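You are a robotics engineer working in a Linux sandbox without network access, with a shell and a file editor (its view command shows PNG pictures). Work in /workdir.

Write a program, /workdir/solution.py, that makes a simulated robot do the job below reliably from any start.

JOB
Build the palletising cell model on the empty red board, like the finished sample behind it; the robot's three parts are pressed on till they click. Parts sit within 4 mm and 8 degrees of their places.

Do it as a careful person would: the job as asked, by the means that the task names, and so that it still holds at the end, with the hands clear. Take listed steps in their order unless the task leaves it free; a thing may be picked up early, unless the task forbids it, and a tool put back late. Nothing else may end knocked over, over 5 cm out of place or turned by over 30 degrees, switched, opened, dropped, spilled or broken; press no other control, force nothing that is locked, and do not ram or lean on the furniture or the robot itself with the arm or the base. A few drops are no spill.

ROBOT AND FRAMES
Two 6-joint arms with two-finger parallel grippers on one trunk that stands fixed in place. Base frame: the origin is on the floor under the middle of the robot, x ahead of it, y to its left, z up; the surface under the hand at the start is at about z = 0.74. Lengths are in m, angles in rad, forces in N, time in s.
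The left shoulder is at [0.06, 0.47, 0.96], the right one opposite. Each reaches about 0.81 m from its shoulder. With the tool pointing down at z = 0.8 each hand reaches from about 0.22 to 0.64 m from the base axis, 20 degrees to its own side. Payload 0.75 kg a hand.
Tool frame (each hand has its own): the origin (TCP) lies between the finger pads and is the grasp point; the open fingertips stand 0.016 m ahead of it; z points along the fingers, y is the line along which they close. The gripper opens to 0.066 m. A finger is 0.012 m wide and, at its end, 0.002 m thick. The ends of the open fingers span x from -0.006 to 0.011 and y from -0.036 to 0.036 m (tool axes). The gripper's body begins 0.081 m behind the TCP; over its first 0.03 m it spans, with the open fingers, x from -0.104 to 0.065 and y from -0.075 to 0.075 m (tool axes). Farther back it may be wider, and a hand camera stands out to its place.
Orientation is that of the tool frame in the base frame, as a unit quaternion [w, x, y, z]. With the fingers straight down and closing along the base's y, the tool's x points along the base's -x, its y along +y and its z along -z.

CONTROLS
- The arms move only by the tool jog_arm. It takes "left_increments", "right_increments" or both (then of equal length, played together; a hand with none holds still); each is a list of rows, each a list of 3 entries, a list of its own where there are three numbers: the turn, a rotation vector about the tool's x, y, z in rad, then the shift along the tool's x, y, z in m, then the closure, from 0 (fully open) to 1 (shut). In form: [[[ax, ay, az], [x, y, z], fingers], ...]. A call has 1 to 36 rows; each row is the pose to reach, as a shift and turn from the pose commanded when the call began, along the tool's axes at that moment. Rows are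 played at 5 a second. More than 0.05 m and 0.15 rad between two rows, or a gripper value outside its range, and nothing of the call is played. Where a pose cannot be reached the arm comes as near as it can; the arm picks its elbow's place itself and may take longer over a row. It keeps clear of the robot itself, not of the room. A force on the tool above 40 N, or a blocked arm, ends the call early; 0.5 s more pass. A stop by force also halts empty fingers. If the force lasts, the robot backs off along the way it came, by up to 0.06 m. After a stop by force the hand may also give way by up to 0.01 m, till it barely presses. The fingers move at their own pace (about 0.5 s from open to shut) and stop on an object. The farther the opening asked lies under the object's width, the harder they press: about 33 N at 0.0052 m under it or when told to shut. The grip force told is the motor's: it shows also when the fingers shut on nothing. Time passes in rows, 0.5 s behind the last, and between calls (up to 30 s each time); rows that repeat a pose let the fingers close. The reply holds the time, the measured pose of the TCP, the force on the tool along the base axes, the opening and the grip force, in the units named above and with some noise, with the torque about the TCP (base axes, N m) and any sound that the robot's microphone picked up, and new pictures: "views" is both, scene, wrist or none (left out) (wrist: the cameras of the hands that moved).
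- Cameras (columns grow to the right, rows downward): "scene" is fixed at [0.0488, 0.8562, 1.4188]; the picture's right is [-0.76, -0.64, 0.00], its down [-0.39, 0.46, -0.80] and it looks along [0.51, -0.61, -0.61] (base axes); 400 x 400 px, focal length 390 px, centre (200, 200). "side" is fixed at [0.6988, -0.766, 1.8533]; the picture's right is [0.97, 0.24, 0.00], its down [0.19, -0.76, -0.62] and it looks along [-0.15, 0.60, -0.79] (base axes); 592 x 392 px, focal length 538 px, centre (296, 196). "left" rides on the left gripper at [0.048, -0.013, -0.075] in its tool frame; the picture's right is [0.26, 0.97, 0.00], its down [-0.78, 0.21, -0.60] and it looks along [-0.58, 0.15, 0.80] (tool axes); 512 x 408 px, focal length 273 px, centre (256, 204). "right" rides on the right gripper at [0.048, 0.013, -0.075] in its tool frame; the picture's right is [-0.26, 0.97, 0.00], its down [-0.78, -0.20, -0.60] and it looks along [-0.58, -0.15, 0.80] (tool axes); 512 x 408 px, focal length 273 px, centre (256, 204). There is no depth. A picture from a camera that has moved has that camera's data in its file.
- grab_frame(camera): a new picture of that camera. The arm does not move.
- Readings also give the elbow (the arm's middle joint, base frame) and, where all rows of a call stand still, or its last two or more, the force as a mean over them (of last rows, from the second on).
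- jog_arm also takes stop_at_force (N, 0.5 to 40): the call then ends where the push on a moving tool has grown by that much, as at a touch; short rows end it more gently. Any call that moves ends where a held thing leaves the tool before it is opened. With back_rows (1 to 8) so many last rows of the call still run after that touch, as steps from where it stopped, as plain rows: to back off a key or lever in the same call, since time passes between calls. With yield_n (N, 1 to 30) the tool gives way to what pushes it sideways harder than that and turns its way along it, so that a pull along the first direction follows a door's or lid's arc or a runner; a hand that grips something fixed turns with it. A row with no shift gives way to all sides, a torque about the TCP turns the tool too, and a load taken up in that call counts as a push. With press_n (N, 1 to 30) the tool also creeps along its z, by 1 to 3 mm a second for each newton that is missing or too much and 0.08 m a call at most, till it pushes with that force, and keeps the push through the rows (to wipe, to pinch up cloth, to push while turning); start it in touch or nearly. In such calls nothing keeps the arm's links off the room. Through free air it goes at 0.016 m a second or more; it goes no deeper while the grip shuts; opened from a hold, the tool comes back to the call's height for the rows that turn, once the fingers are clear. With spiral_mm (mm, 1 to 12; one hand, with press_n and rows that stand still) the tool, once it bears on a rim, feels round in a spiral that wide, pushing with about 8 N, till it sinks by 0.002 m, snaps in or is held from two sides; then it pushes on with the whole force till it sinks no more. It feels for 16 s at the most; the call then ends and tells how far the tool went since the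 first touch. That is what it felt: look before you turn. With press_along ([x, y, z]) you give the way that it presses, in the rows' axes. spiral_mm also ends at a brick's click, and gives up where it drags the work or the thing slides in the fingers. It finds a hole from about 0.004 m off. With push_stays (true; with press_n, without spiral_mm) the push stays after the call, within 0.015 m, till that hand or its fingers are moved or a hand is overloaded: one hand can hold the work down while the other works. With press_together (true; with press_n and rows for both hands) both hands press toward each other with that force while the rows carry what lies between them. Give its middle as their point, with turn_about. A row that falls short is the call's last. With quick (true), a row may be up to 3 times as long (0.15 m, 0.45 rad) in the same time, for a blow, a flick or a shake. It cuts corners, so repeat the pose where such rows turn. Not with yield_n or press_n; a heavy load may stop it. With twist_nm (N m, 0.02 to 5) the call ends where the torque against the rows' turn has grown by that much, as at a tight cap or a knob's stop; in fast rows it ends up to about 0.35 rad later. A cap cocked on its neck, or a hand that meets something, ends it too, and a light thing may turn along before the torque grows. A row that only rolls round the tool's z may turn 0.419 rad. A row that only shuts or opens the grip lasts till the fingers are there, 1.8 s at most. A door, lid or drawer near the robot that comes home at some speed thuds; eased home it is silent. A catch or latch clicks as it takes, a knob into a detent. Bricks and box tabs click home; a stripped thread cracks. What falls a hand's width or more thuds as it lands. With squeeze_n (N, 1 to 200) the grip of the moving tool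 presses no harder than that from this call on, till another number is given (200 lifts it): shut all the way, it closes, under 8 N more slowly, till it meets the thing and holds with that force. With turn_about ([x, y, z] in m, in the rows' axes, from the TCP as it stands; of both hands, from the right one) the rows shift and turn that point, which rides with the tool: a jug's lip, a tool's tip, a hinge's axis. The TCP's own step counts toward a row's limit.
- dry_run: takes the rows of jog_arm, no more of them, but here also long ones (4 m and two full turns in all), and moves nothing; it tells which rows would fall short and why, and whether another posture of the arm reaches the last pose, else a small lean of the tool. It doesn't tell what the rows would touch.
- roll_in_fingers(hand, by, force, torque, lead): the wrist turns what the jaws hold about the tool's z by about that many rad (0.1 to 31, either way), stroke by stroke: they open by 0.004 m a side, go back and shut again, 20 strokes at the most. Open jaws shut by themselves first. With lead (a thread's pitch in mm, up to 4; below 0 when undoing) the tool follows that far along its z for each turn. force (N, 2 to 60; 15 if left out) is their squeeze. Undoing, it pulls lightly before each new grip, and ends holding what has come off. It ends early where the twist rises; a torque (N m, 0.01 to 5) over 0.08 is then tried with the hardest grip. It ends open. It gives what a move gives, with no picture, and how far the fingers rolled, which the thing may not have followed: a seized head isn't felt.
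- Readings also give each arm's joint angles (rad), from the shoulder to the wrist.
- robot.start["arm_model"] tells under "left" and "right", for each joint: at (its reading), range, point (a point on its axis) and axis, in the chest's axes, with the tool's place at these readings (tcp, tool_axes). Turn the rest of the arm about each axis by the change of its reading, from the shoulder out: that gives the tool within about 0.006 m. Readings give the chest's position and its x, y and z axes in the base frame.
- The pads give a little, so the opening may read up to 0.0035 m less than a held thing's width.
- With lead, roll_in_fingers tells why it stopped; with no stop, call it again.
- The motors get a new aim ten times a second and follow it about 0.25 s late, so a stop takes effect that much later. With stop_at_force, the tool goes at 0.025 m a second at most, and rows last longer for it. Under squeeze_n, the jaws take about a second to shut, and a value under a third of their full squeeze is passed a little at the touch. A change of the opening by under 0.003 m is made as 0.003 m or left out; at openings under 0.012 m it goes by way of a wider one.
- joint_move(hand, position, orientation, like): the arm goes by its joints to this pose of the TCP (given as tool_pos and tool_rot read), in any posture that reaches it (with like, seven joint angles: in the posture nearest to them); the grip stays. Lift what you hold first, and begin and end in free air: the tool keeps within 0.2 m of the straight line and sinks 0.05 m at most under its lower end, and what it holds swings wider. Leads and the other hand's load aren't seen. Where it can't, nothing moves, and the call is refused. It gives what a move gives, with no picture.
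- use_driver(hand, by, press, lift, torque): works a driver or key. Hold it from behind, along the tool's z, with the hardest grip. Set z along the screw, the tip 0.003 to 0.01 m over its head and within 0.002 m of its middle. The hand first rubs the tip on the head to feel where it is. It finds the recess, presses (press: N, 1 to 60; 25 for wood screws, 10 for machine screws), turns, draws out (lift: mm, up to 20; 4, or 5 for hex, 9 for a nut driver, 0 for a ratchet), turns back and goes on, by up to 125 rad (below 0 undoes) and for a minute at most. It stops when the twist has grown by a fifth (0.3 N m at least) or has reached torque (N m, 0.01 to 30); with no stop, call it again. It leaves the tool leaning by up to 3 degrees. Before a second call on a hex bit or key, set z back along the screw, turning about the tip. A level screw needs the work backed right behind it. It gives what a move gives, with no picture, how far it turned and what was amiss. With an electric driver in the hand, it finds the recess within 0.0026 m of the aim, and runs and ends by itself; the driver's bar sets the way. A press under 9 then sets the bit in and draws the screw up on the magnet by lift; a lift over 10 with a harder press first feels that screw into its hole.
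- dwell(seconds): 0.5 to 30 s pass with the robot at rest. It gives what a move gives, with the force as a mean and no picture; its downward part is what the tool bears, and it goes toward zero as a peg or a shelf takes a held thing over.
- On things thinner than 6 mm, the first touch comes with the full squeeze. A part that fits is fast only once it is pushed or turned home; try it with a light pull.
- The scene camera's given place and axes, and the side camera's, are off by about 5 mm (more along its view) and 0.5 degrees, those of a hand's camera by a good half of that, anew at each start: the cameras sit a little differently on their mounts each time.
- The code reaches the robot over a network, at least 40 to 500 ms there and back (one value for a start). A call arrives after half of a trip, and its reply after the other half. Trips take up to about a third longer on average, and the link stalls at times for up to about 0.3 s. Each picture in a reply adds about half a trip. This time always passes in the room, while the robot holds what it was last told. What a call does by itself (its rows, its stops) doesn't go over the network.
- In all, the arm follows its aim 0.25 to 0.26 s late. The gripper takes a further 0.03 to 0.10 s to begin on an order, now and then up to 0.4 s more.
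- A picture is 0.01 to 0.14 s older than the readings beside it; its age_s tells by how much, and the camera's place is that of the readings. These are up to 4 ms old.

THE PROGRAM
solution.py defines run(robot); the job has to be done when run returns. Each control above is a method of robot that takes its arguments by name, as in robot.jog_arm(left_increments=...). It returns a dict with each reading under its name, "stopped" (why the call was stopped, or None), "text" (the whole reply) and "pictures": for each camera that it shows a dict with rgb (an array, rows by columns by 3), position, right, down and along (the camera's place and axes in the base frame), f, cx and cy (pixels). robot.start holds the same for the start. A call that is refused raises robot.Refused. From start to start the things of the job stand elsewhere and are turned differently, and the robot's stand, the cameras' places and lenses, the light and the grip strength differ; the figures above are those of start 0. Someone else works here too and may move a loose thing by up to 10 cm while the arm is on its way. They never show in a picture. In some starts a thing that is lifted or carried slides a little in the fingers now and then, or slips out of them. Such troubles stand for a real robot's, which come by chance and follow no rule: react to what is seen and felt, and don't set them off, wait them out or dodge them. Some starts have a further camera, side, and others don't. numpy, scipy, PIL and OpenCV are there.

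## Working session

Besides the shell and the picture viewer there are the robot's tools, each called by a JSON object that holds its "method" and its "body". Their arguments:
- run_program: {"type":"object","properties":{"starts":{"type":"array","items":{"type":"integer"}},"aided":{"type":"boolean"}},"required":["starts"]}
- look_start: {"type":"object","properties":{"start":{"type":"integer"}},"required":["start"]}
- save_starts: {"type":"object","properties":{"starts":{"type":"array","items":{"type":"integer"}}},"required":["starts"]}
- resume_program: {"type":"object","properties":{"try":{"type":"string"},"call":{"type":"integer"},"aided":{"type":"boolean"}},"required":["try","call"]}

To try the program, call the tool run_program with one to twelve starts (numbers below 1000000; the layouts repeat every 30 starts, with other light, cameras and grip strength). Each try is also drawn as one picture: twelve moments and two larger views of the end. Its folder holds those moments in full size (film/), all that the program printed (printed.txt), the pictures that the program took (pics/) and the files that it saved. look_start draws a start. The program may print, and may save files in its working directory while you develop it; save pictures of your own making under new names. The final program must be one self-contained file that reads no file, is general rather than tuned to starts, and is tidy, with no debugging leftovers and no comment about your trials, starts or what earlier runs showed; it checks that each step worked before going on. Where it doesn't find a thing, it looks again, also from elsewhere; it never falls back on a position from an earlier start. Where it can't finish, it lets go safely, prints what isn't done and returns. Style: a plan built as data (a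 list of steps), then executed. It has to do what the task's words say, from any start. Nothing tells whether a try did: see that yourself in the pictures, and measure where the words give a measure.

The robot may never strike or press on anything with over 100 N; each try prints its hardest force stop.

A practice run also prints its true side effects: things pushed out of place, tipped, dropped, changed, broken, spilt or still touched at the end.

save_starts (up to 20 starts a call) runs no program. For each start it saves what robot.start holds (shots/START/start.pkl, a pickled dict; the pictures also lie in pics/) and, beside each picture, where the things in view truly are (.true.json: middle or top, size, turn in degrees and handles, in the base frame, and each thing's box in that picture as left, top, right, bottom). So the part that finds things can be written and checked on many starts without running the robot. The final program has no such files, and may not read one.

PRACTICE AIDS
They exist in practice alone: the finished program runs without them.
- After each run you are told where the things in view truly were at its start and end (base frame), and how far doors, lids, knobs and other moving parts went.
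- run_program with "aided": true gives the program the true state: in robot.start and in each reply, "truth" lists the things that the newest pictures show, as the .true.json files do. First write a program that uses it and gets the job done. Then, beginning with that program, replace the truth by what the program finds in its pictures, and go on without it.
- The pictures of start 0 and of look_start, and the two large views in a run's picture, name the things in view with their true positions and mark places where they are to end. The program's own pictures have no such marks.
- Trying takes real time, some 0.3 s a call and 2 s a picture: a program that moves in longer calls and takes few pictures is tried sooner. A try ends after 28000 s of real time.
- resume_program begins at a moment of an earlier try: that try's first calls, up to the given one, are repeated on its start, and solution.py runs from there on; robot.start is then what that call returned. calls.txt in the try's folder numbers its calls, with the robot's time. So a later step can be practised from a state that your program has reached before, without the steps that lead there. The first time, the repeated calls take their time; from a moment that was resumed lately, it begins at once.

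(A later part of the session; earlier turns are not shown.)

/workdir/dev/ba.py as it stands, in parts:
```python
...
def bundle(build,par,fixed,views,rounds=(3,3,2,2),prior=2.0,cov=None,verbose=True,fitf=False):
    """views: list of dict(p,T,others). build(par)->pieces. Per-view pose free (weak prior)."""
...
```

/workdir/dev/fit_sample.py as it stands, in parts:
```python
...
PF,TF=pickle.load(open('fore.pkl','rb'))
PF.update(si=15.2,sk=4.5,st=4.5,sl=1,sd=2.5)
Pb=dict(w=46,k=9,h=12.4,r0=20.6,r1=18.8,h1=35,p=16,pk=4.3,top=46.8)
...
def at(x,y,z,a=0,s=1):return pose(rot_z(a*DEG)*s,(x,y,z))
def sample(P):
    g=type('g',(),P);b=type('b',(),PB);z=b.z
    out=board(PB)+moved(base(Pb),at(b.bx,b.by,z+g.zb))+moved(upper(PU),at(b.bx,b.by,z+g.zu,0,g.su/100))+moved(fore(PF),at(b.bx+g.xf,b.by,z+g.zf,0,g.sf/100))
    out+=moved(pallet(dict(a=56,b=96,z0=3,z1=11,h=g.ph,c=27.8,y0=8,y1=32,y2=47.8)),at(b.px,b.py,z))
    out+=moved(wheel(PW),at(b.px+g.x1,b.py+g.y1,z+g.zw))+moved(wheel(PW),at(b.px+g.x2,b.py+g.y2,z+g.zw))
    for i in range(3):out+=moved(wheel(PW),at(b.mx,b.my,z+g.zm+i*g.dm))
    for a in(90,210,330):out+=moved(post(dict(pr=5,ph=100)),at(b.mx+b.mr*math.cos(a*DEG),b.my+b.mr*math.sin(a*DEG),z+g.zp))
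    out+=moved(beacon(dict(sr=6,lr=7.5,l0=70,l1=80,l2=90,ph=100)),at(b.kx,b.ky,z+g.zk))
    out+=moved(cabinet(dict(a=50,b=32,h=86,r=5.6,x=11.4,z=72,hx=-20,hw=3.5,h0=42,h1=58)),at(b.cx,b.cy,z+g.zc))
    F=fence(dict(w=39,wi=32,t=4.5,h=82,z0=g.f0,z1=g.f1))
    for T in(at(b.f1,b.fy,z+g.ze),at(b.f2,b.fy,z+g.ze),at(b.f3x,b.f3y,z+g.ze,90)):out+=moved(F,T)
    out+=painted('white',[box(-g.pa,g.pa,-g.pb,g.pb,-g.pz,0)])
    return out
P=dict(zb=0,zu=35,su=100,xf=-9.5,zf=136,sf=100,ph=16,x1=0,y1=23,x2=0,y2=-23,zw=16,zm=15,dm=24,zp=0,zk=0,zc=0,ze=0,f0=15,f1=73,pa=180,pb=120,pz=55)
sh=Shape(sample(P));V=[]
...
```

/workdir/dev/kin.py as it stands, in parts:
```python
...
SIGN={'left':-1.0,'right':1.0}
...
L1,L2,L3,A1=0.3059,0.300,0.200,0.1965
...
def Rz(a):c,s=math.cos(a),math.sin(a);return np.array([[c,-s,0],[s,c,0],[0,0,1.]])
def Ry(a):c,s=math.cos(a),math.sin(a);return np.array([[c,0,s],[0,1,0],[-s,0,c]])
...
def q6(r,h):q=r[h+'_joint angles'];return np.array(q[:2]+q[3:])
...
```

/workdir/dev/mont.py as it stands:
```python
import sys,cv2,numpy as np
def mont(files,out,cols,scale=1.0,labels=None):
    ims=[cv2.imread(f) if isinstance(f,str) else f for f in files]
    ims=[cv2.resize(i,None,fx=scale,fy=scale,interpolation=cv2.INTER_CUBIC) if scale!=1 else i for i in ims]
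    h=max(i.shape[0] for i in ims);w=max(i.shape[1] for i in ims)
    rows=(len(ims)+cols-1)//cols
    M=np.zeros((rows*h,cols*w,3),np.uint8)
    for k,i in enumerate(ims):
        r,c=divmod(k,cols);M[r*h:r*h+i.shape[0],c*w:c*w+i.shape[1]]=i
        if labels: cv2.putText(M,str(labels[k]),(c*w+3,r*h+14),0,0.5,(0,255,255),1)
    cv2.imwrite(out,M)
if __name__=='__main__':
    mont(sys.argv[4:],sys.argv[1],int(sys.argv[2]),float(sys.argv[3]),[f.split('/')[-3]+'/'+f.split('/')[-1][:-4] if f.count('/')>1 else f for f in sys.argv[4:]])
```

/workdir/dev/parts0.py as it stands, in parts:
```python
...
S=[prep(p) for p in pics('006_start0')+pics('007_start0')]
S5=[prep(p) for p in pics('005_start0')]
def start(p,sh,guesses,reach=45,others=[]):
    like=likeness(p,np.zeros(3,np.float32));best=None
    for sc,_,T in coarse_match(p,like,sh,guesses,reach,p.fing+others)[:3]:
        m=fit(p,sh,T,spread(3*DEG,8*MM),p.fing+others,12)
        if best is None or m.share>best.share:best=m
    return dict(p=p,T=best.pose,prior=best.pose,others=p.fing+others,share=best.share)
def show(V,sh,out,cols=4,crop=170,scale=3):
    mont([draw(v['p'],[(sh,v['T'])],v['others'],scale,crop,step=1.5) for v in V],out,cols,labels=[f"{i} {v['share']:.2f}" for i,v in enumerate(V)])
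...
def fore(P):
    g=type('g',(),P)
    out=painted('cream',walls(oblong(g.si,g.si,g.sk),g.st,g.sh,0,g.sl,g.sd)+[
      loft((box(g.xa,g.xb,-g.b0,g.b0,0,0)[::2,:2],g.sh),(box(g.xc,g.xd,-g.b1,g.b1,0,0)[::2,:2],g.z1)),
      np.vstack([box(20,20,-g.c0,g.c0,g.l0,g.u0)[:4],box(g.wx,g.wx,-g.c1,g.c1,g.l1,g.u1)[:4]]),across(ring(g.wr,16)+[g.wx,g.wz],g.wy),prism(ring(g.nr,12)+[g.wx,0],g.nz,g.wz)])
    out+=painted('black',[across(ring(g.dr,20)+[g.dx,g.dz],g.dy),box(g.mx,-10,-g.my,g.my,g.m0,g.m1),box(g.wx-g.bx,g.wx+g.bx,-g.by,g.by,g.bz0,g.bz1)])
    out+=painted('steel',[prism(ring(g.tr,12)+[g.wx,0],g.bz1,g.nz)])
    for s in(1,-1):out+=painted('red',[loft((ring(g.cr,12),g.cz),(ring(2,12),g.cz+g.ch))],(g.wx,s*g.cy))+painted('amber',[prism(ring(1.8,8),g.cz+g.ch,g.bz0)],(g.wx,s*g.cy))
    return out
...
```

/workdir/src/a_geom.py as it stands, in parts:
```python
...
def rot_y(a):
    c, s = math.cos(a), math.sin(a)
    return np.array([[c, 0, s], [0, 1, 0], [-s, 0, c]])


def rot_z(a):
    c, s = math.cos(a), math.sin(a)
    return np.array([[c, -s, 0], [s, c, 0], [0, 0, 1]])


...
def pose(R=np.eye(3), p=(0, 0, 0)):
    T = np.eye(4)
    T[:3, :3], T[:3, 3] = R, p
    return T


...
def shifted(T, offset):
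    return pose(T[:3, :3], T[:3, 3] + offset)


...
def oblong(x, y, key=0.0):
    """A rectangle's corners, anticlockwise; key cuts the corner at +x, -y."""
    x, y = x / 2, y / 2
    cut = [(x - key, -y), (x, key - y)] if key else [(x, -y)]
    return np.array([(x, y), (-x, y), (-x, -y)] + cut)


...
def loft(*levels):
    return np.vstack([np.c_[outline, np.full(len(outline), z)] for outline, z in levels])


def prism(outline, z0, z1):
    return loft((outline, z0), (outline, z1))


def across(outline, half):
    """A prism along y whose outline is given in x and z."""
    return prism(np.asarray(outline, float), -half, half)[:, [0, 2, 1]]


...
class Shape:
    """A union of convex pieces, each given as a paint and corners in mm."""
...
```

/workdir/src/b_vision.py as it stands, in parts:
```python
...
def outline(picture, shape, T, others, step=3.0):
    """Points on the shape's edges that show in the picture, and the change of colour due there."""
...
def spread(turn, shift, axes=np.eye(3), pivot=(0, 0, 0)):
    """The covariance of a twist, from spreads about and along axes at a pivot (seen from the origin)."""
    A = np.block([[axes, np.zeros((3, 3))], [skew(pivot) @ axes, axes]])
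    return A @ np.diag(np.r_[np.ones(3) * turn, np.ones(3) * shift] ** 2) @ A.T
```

View /workdir/view/a.png

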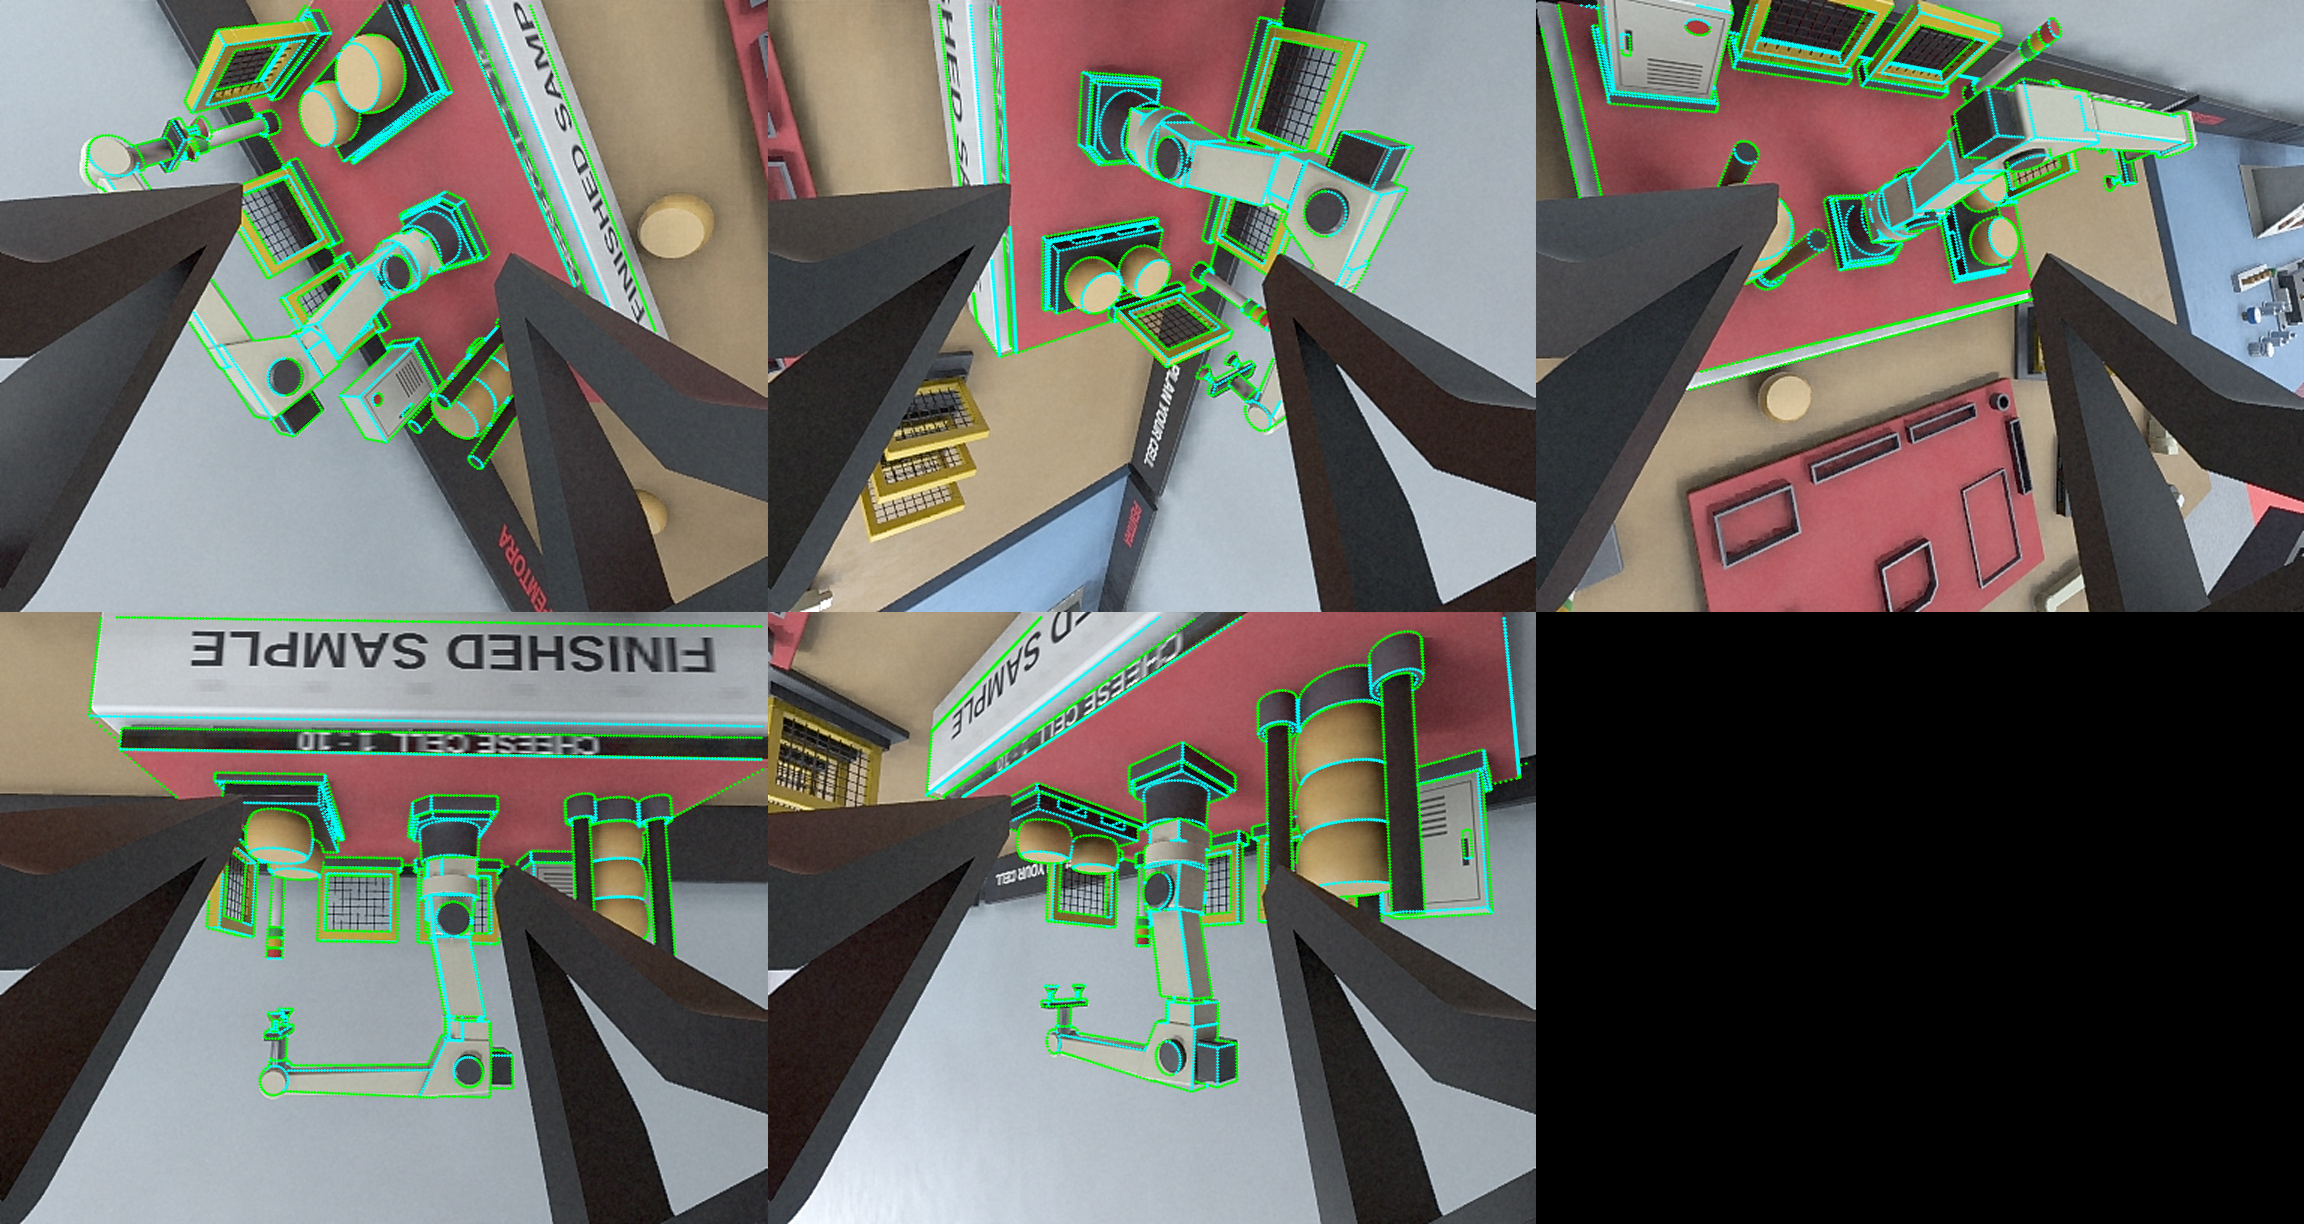

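```bash
cd /workdir/dev; export OMP_NUM_THREADS=1 OPENBLAS_NUM_THREADS=1; cat > fit_board4.py <<'E'
from parts0 import *
import fit_board
PB,TB=pickle.load(open('board3.pkl','rb'))
def board(P):
    g=type('g',(),P);out=fit_board.board(P);o=oblong(g.L,g.W);t=oblong(g.L2,g.W2)
    out[0]=('black',prism(o,0,g.z1));out[1]=('red',loft((o,g.z1),(t,g.z)));return out
PB.update(mx=-115,my=-45,bx=-12,by=-35,px=98,py=-35,cx=-128,cy=72,f1=-40,f2=58,fy=92,f3x=154,f3y=22,kx=138,ky=90,L2=338.6,W2=218.6,z1=11.3,z=12)
V=[dict(p=p,T=T,prior=T,others=p.fing) for p,T in zip(S5[:26],TB)]
P=bundle(board,dict(PB),['z','mx','my','bx','by','px','py','cx','cy','f1','f2','fy','f3x','f3y','kx','ky'],V,(3,3,2,2,2),prior=2,fitf=True)
P=bundle(board,P,['z','mx','px'],V,(2,2),prior=2,fitf=True)
E
python fit_board4.py | tail -5
cat > fit_fore2.py <<'E'
from parts0 import *
P,TF=pickle.load(open('fore.pkl','rb'))
P.update(si=15.2,sk=4.5,st=4.7,sl=1,sd=2.5)
sh=Shape(fore(P));T0=TF[1]
V=[dict(p=p,T=T,prior=T,others=p.fing) for p,T in zip(S[5:9]+S5[29:31],TF[:4]+TF[6:])]
for i in(9,10):
    G=[shifted(T0,np.array(d)*.01) for d in itertools.product((-1,0,1),repeat=3)];V.append(start(S[i],sh,G,50));V[-1]['cov']=spread(3*DEG,10*MM)
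G=[pose(rot_z(-92*DEG),[.79+d,.22,.958]) for d in(-.01,0,.01)]
for i in(26,27,28):V.append(start(S5[i],sh,G,50))
P=bundle(fore,P,['wx','sd'],V,(6,6,4,4,3,2,2),prior=2)
show(V,Shape(fore(P)),'/workdir/view/b.png',4,280,2)
E
python fit_fore2.py | tail -2
```

```text
rms 0.308 share 0.709 (np.float64(271.5337727664516), array([255.9 , 202.82]))
L=338.96, W=218.80, dr=17.93, dh=14.61, mr=27.21, si=5.55, so=8.49, sh=14.12, sl=0.90, sd=1.44(±0.2), ki=6.53, ko=9.50, kh=13.89, bi=46.89, bk=9.29, bt=2.90, bh=10.09, bl=1.27, bd=2.25, pa=56.73, pb=96.59, pt=3.03, ph=5.01, pl=1.40, pd=2.13, ca=51.02, cb=33.08, ct=2.83, ch=10.21, cl=1.21, cd=2.02(±0.2), fa=78.87, fb=9.80, ft=2.92, fh=10.15, fl=1.32, fd=2.62, L2=338.40, W2=218.22, z1=11.13
rms 0.307 share 0.709 (np.float64(271.7643334160588), array([255.64, 203.02]))
rms 0.299 share 0.712 (np.float64(271.85719229623777), array([255.61, 203.18]))
L=339.14, W=219.02, dr=17.94, dh=14.67, my=-44.91, mr=27.24, si=5.52, so=8.50, sh=14.18, sl=0.94, sd=1.56(±0.3), ki=6.48, ko=9.52, kh=13.78, kx=138.08, ky=90.23, bi=46.95, bk=9.32, bt=2.89, bh=10.14, bl=1.27, bd=2.24, bx=-12.03, by=-34.84, pa=56.75, pb=96.77, pt=3.02, ph=5.05, pl=1.39, pd=2.07, py=-34.78, ca=51.02, cb=33.07, ct=2.83, ch=10.24, cl=1.20, cd=2.06(±0.2), cx=-128.10, cy=72.13, f1=-40.07, f2=57.94, fy=92.27, f3x=154.01, f3y=22.21, fa=78.86, fb=9.74, ft=2.94, fh=10.11, fl=1.35, fd=2.81, L2=338.49, W2=218.39, z1=11.27
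rms 0.469 share 0.579 
si=16.85(±0.4), sk=6.45(±0.2), st=4.63(±0.2), sh=12.66, sl=0.52(±0.2), xa=-13.86, xb=13.64, xc=-13.03, xd=29.22(±0.2), b0=11.19, b1=11.24, z1=45.45, c0=7.23, c1=7.35, l0=31.19, u0=47.72, l1=34.56(±0.2), u1=46.42(±0.2), wz=40.00(±0.2), wr=8.88, wy=9.08, nr=5.63(±0.3), nz=32.34(±0.3), dr=9.04, dx=0.59, dz=30.60, dy=14.47, mx=-27.48, my=9.16, m0=21.00, m1=40.37, bx=4.86, by=18.06, bz0=8.98(±0.2), bz1=13.01(±0.2), tr=4.85, cr=5.24, cz=-2.01(±0.2), ch=4.54, cy=12.78
```

View /workdir/view/b.png

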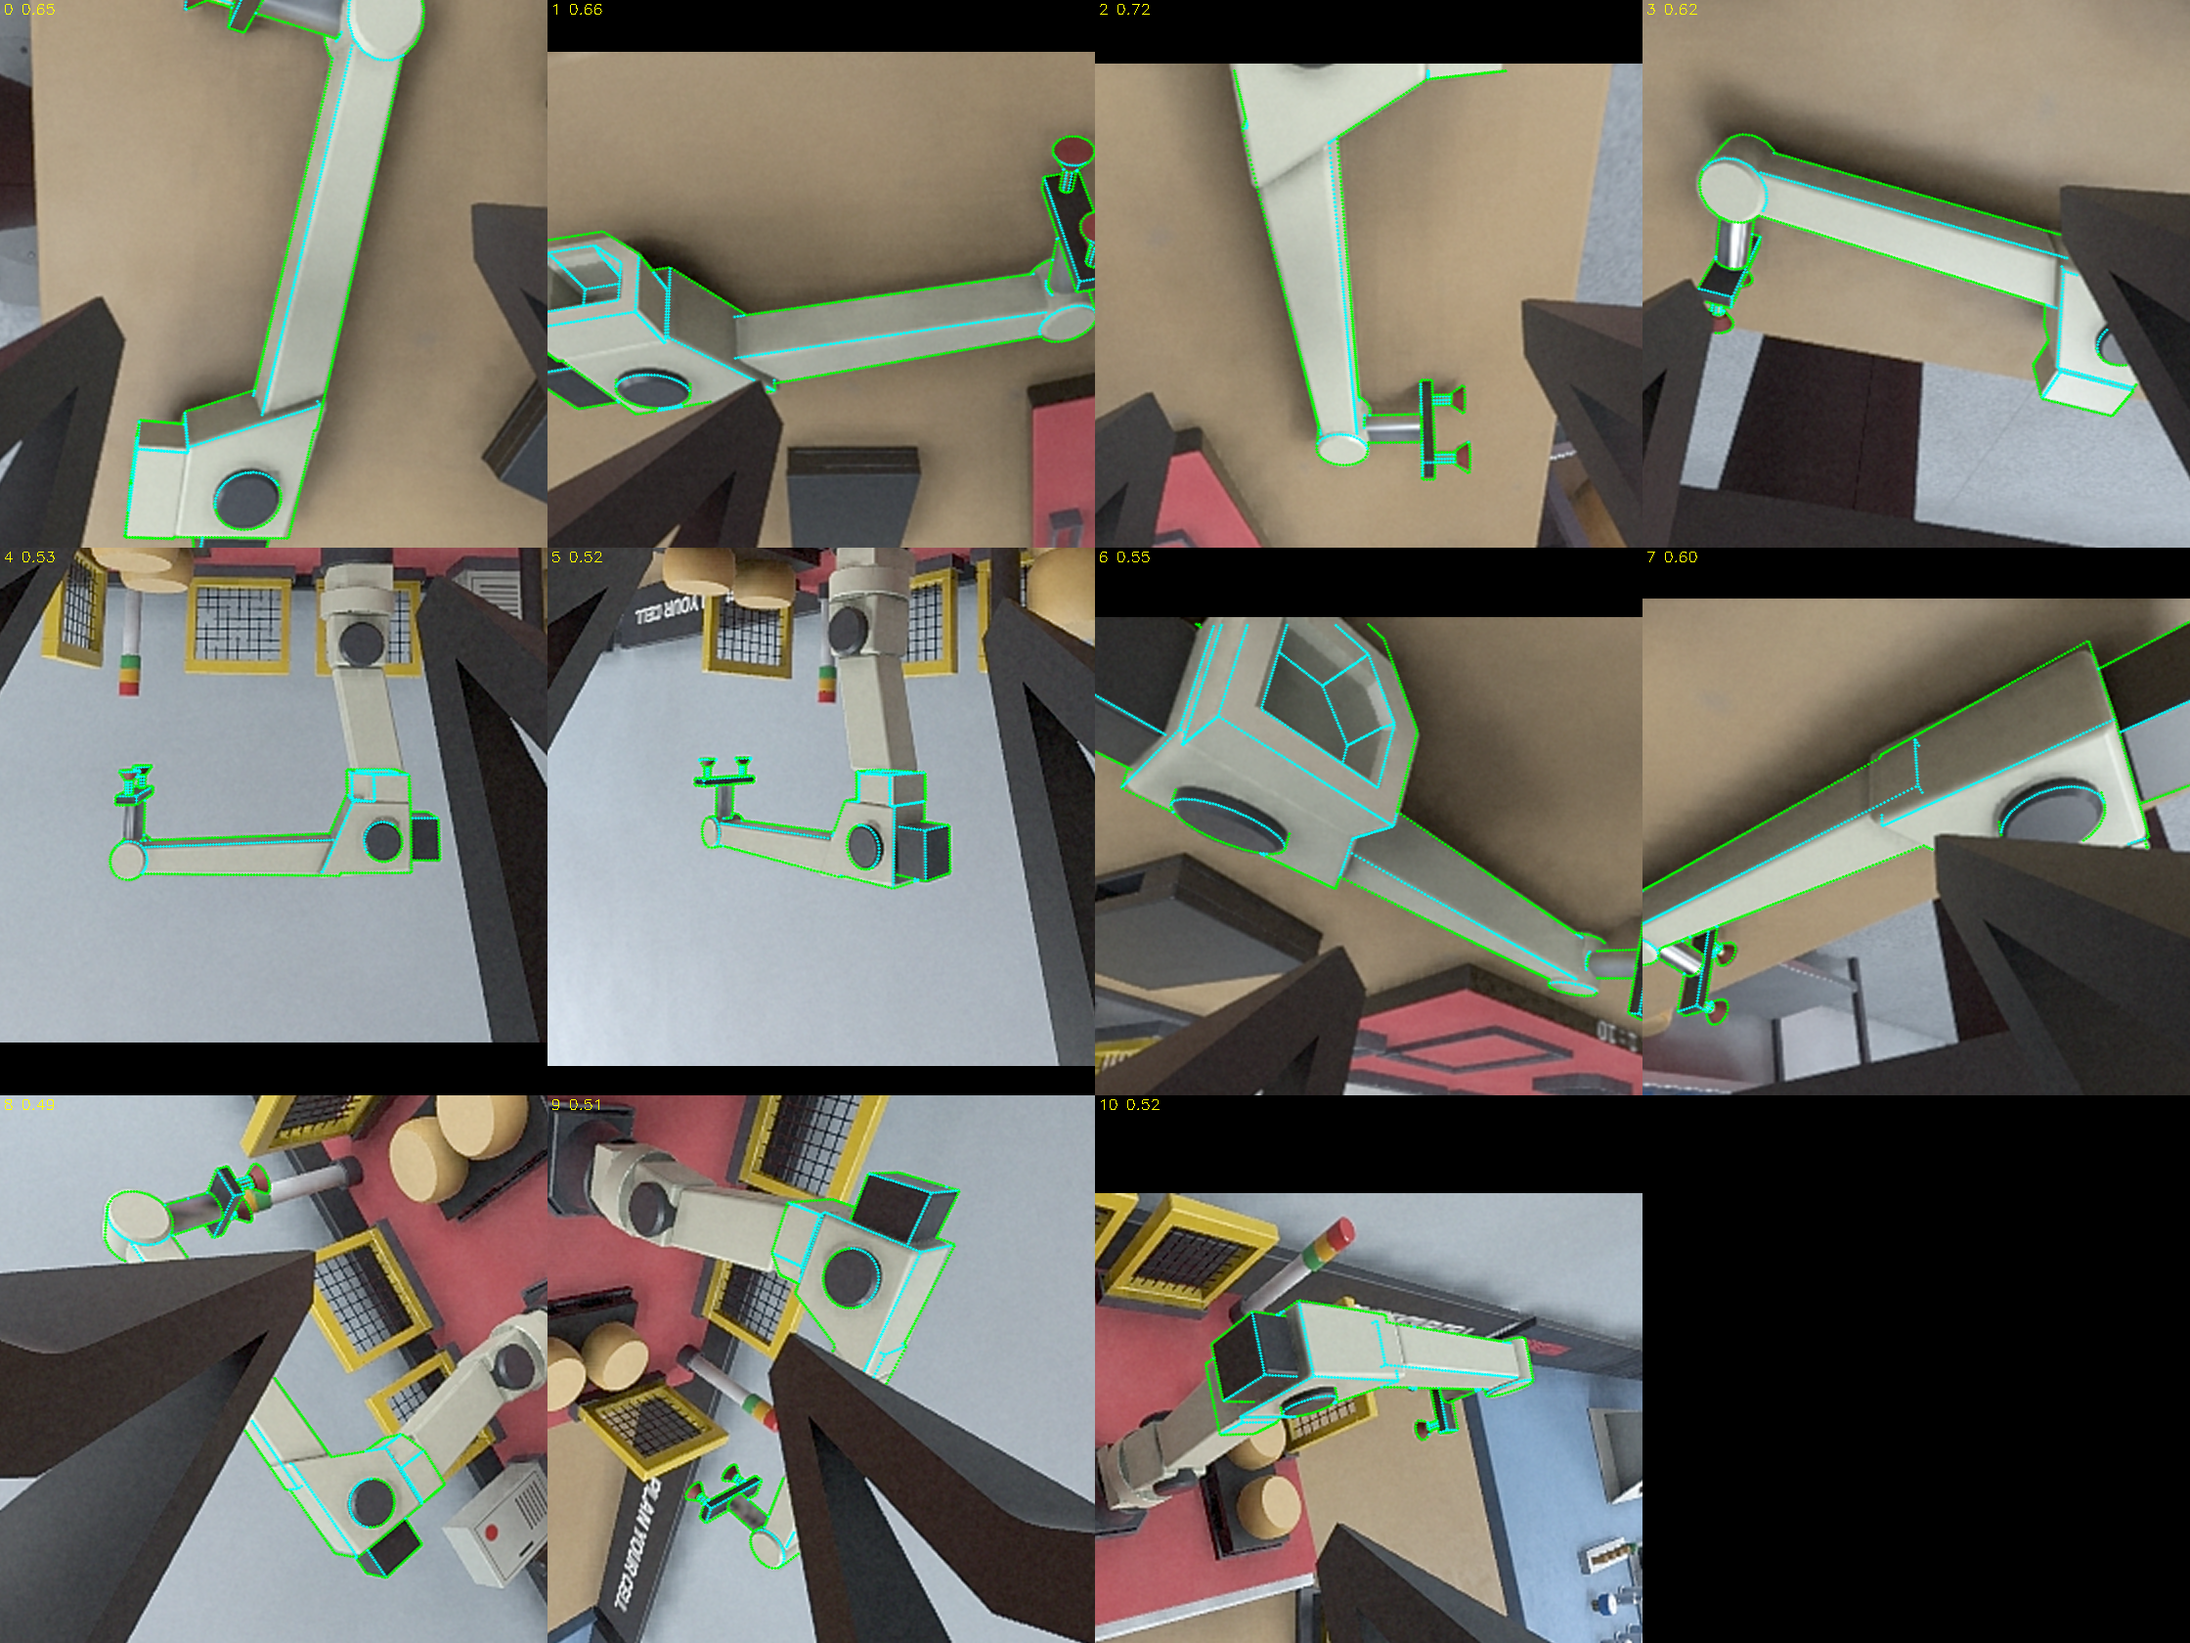

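```bash
cd /workdir/dev; export OMP_NUM_THREADS=1 OPENBLAS_NUM_THREADS=1; python - <<'E'
s=open('parts0.py').read()
s=s.replace("loft((box(g.xa,g.xb,-g.b0,g.b0,0,0)[::2,:2],g.sh),(box(g.xc,g.xd,-g.b1,g.b1,0,0)[::2,:2],g.z1)),","across([(g.xa,g.sh),(g.xb,g.sh),(g.xd,g.z2),(g.xc,g.z1)],g.b0),")
s=s.replace("np.vstack([box(20,20,-g.c0,g.c0,g.l0,g.u0)[:4],box(g.wx,g.wx,-g.c1,g.c1,g.l1,g.u1)[:4]])","across([(20,g.l0),(g.wx,g.l1),(g.wx,g.u1),(30,g.u0)],g.c0)")
open('parts0.py','w').write(s)
s=open('fit_fore2.py').read()
s=s.replace("P.update(si=15.2,sk=4.5,st=4.7,sl=1,sd=2.5)","P.update(si=15.2,sk=5.4,st=5.4,sl=1.4,sd=3,sh=12.6,xa=-13.8,xb=13.6,xc=-13,xd=30,z1=45,z2=47.5,u0=47.2,wz=40,l1=34.5,u1=46.4,nz=31,bz0=9,bz1=13,cz=-2);del P['b1'],P['c1']")
s+="\npickle.dump(P,open('fore2.pkl','wb'))\n"
open('fit_fore2.py','w').write(s)
s=open('fit_sample.py').read()
a=s.index("V=[]\nfor p,T in zip");b=s.index("PF,TF=")
s=s[:a]+"""PB.update(mx=-115,my=-45,bx=-12,by=-35,px=98,py=-35,cx=-128,cy=72,f1=-40,f2=58,fy=92,f3x=154,f3y=22,kx=138,ky=90,L=338.8,W=218.6,z=12,dr=18,dh=14.7,mr=27.2,si=5.5,so=8.5,sh=14.1,ki=6.5,ko=9.5,kh=14,bi=46.9,pa=56.8,pb=96.8,ca=51,cb=33,fa=78.9,fb=9.8)\n"""+s[b:]
s=s.replace("PF.update(si=15.2,sk=4.5,st=4.5,sl=1,sd=2.5)","PF=pickle.load(open('fore2.pkl','rb'))").replace("at(b.bx+g.xf,b.by,z+g.zf,0,g.sf/100))","at(b.bx+g.xf,b.by,z+g.zf,0,g.sf/100)@pose(rot_y(g.tf*DEG)))").replace("P=dict(zb=0,","P=dict(tf=0,zb=0,").replace("zf=136","zf=139").replace("zu=35","zu=36.5")
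open('fit_sample.py','w').write(s)
E
python fit_fore2.py | tail -2; python fit_sample.py | tail -3
```

```text
rms 0.418 share 0.609 
si=17.57(±0.3), sk=7.00, st=4.26(±0.2), sh=12.96, sl=0.17(±0.2), xa=-13.90, xb=13.45, xc=-13.69, xd=29.55, b0=11.21, z1=43.90, c0=7.29, l0=31.71, u0=47.99, l1=36.54(±0.2), u1=48.58(±0.2), wz=41.96(±0.2), wr=8.94, wy=8.93, nr=5.53(±0.3), nz=34.31(±0.3), dr=8.96, dx=0.17, dz=30.56, dy=14.52, mx=-27.82, my=9.05, m0=20.78, m1=40.16, bx=4.88, by=18.06, bz0=10.88(±0.2), bz1=14.92(±0.2), tr=4.95, cr=5.24, cz=-0.16(±0.2), ch=4.60, cy=12.80, z2=47.82
rms 0.415 share 0.641 
tf=-0.31, zb=1.63, zu=36.95, su=99.62(±0.2), xf=-9.98, zf=138.83, sf=98.76, ph=16.27(±0.2), x1=-0.15(±0.2), y1=24.06(±0.2), x2=-0.15, y2=-23.85(±0.2), zw=16.95, zm=15.25, dm=23.97, zp=-0.11(±0.2), zk=0.58(±0.2), zc=-0.16, ze=-0.01, f0=15.68, f1=72.47, pa=179.40, pb=119.19, pz=57.60(±0.2)
[array([822.89, 203.58, 803.75]), array([826.11, 209.41, 806.  ]), array([823.24, 196.05, 809.61]), array([830.3 , 215.31, 807.34]), array([824.59, 194.69, 807.1 ])]
```

```bash
cd /workdir; export OMP_NUM_THREADS=1 OPENBLAS_NUM_THREADS=1
cat dev/exp3.py; cd dev; cat > ana_band.py <<'E'
from core import *
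import kin
def grav(h,q):
    # torque about each joint of unit masses at elbow, wrist, and 0.1 along the tool
    s=kin.SIGN[h];W=kin.Rz(s*q[0]);e=kin.L1*W@kin.Ry(q[1]+kin.A1)[:,2];F=W@kin.Ry(q[1]+q[2]);w=e+kin.L2*F[:,2];R4=F@kin.Rz(s*q[3]);R=R4@kin.Ry(q[4])@kin.Rz(s*q[5])
    ax=[s*Z,W[:,1],W[:,1],s*F[:,2],R4[:,1],s*R[:,2]];o=[0*e,0*e,e,w,w,w];out=np.zeros((6,4))
    for j in range(6):
        for k,(p,first) in enumerate(((e,2),(w,3),(w+.1*R[:,2],6),(w+.1*R[:,2]-.05*R[:,0],6))):
            if j<first:out[j,k]=np.cross(p-o[j],-Z)@ax[j]
    return out
if __name__=='__main__':
  D={'left':[],'right':[]}
  for run in('005','006','007','009','010'):
    L=pickle.load(open(f'/workdir/runs/{run}_start0/log.pkl','rb'));prev={}
    for n,k,r in L:
        if n=='joint_move':
            h=k['hand'];qc=np.array(k['like'][:2]+k['like'][3:]);q=kin.q6(r,h)
            if h in prev and not r['stopped']:D[h].append((qc,q,qc-prev[h],r[h+'_contact_force']))
            prev[h]=q
  for h in D:
    print(h,len(D[h]));G=np.array([grav(h,d[1]) for d in D[h]]);E=np.array([d[1]-d[0] for d in D[h]])*1000;M=np.array([d[2] for d in D[h]])
    for j in range(6):
        ok=np.abs(M[:,j])>.08;g=G[ok,j];tau=g@[.6,.6,.8,.25]*9.8;dr=np.sign(M[ok,j]);A=np.c_[np.ones(ok.sum()),tau,dr,dr*np.abs(tau)]
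        c=np.linalg.lstsq(A,E[ok,j],rcond=None)[0];print(j,ok.sum(),c,'rms',(E[ok,j]-A@c).std().round(2),'tau',tau.min().round(1),tau.max().round(1))
E
python ana_band.py
```

```text
def run(robot):
    x=X(robot);h='left'
    np.set_printoptions(precision=1,suppress=True,linewidth=200)
    x.goq('right',[0,-0.3,1.6,0,1.6,0])
    for p,tilt in[([0.48,0.2,0.88],0),([0.5,0.0,0.88],0.7)]:
        az=math.atan2(p[1]-0.47,p[0]-0.06)
        T=T_(Rz(az)@Ry(np.pi-tilt),p);x.go(h,T,ik(h,T)[0]);C=T.copy()
        def show(t):
            M=tool(x.r,h);x.log[-1][2]['cmd']=C.copy()
            dq=(ik(h,M)[0]-ik(h,C)[0])*1000
            print(t,x.r['time_s'],'cmd',(C[:3,3]-T[:3,3])*1000,'pos',(M[:3,3]-T[:3,3])*1000,'dq',dq,'F',x.r[h+'_contact_force'],x.r[h+'_moment'])
        show('jm');print(x.last['text'])
        for d in(0.5,0.5,2,5):x.call('dwell',seconds=d);show('dwell')
        def jog(d,n=1):
            nonlocal C
            v=C[:3,:3].T@np.array(d)/1000
            x.call('jog_arm',left_increments=[[[0,0,0],[float(a) for a in v*(i+1)/n],0] for i in range(n)],views='none');C=C@T_(p=v);show('jog')
        for k in range(6):jog([0,0,3])
        for k in range(10):jog([0,0,-3])
        for k in range(4):jog([2,0,0])
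        for k in range(6):jog([-2,0,0])
        for k in range(4):jog([0,2,0])
        for k in range(6):jog([0,-2,0])
        jog([0,0,40],2);x.call('dwell',seconds=1);show('dwell');jog([0,0,-40],2);x.call('dwell',seconds=1);show('dwell')
        print(x.last['text'])
    x.save()
left 54
0 39 [ 0.43  0.   -3.57  0.  ] rms 1.03 tau 0.0 0.0
1 34 [ -1.6    3.11 -10.85  -1.22] rms 1.82 tau 3.1 11.5
2 41 [  4.87  -0.09 -15.77   1.94] rms 3.32 tau 2.1 5.5
3 44 [ 0.01  9.79 -3.75  3.31] rms 2.83 tau -0.5 0.4
4 38 [ 0.17  4.18 -4.01 -3.52] rms 3.91 tau -0.9 1.0
5 51 [  0.27  14.86  -4.17 -50.4 ] rms 3.52 tau -0.1 0.1
right 56
0 46 [ 0.42  0.   -3.81  0.  ] rms 1.83 tau 0.0 0.0
1 43 [ 5.91  2.25 -1.6  -2.12] rms 2.08 tau 4.2 11.4
2 46 [ 3.94  0.34 -9.5  -0.08] rms 4.1 tau 2.6 5.5
3 45 [ 0.51 10.53 -3.33 -2.98] rms 3.97 tau -0.6 0.6
4 45 [ 0.46  7.76 -4.36  0.32] rms 3.58 tau -0.6 0.7
5 48 [ -0.98  19.38  -4.62 -15.35] rms 4.79 tau -0.1 0.0
```

```bash
cd /workdir; ls; ls dev src; wc -l src/* dev/*.py
```

```text
dev
pics
runs
shots
solution.py
src
start0
view
dev:
ana_band.py
ba.py
board.pkl
board2.pkl
board3.pkl
cams.pkl
core.py
exp1.py
exp2.py
exp3.py
exp4.py
exp5.py
explib.py
fit_base.py
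fit_board.py
fit_board2.py
fit_board4.py
fit_finger.py
fit_fore.py
fit_fore2.py
fit_rest.py
fit_sample.py
fit_upper.py
fore.pkl
fore2.pkl
kin.py
logs.py
ls_true.py
mont.py
ortho.py
parts0.py
t_gamma.py
truth.py
upper.pkl

src:
a_geom.py
b_vision.py
c_search.py
  212 src/a_geom.py
  157 src/b_vision.py
   67 src/c_search.py
   24 dev/ana_band.py
   29 dev/ba.py
   24 dev/core.py
   18 dev/exp1.py
   18 dev/exp2.py
   26 dev/exp3.py
   22 dev/exp4.py
   14 dev/exp5.py
   38 dev/explib.py
    6 dev/fit_base.py
   29 dev/fit_board.py
   16 dev/fit_board2.py
   10 dev/fit_board4.py
   49 dev/fit_finger.py
   15 dev/fit_fore.py
   13 dev/fit_fore2.py
   12 dev/fit_rest.py
   36 dev/fit_sample.py
    8 dev/fit_upper.py
   40 dev/kin.py
   10 dev/logs.py
    9 dev/ls_true.py
   13 dev/mont.py
   13 dev/ortho.py
   68 dev/parts0.py
   12 dev/t_gamma.py
    7 dev/truth.py
 1015 total
```

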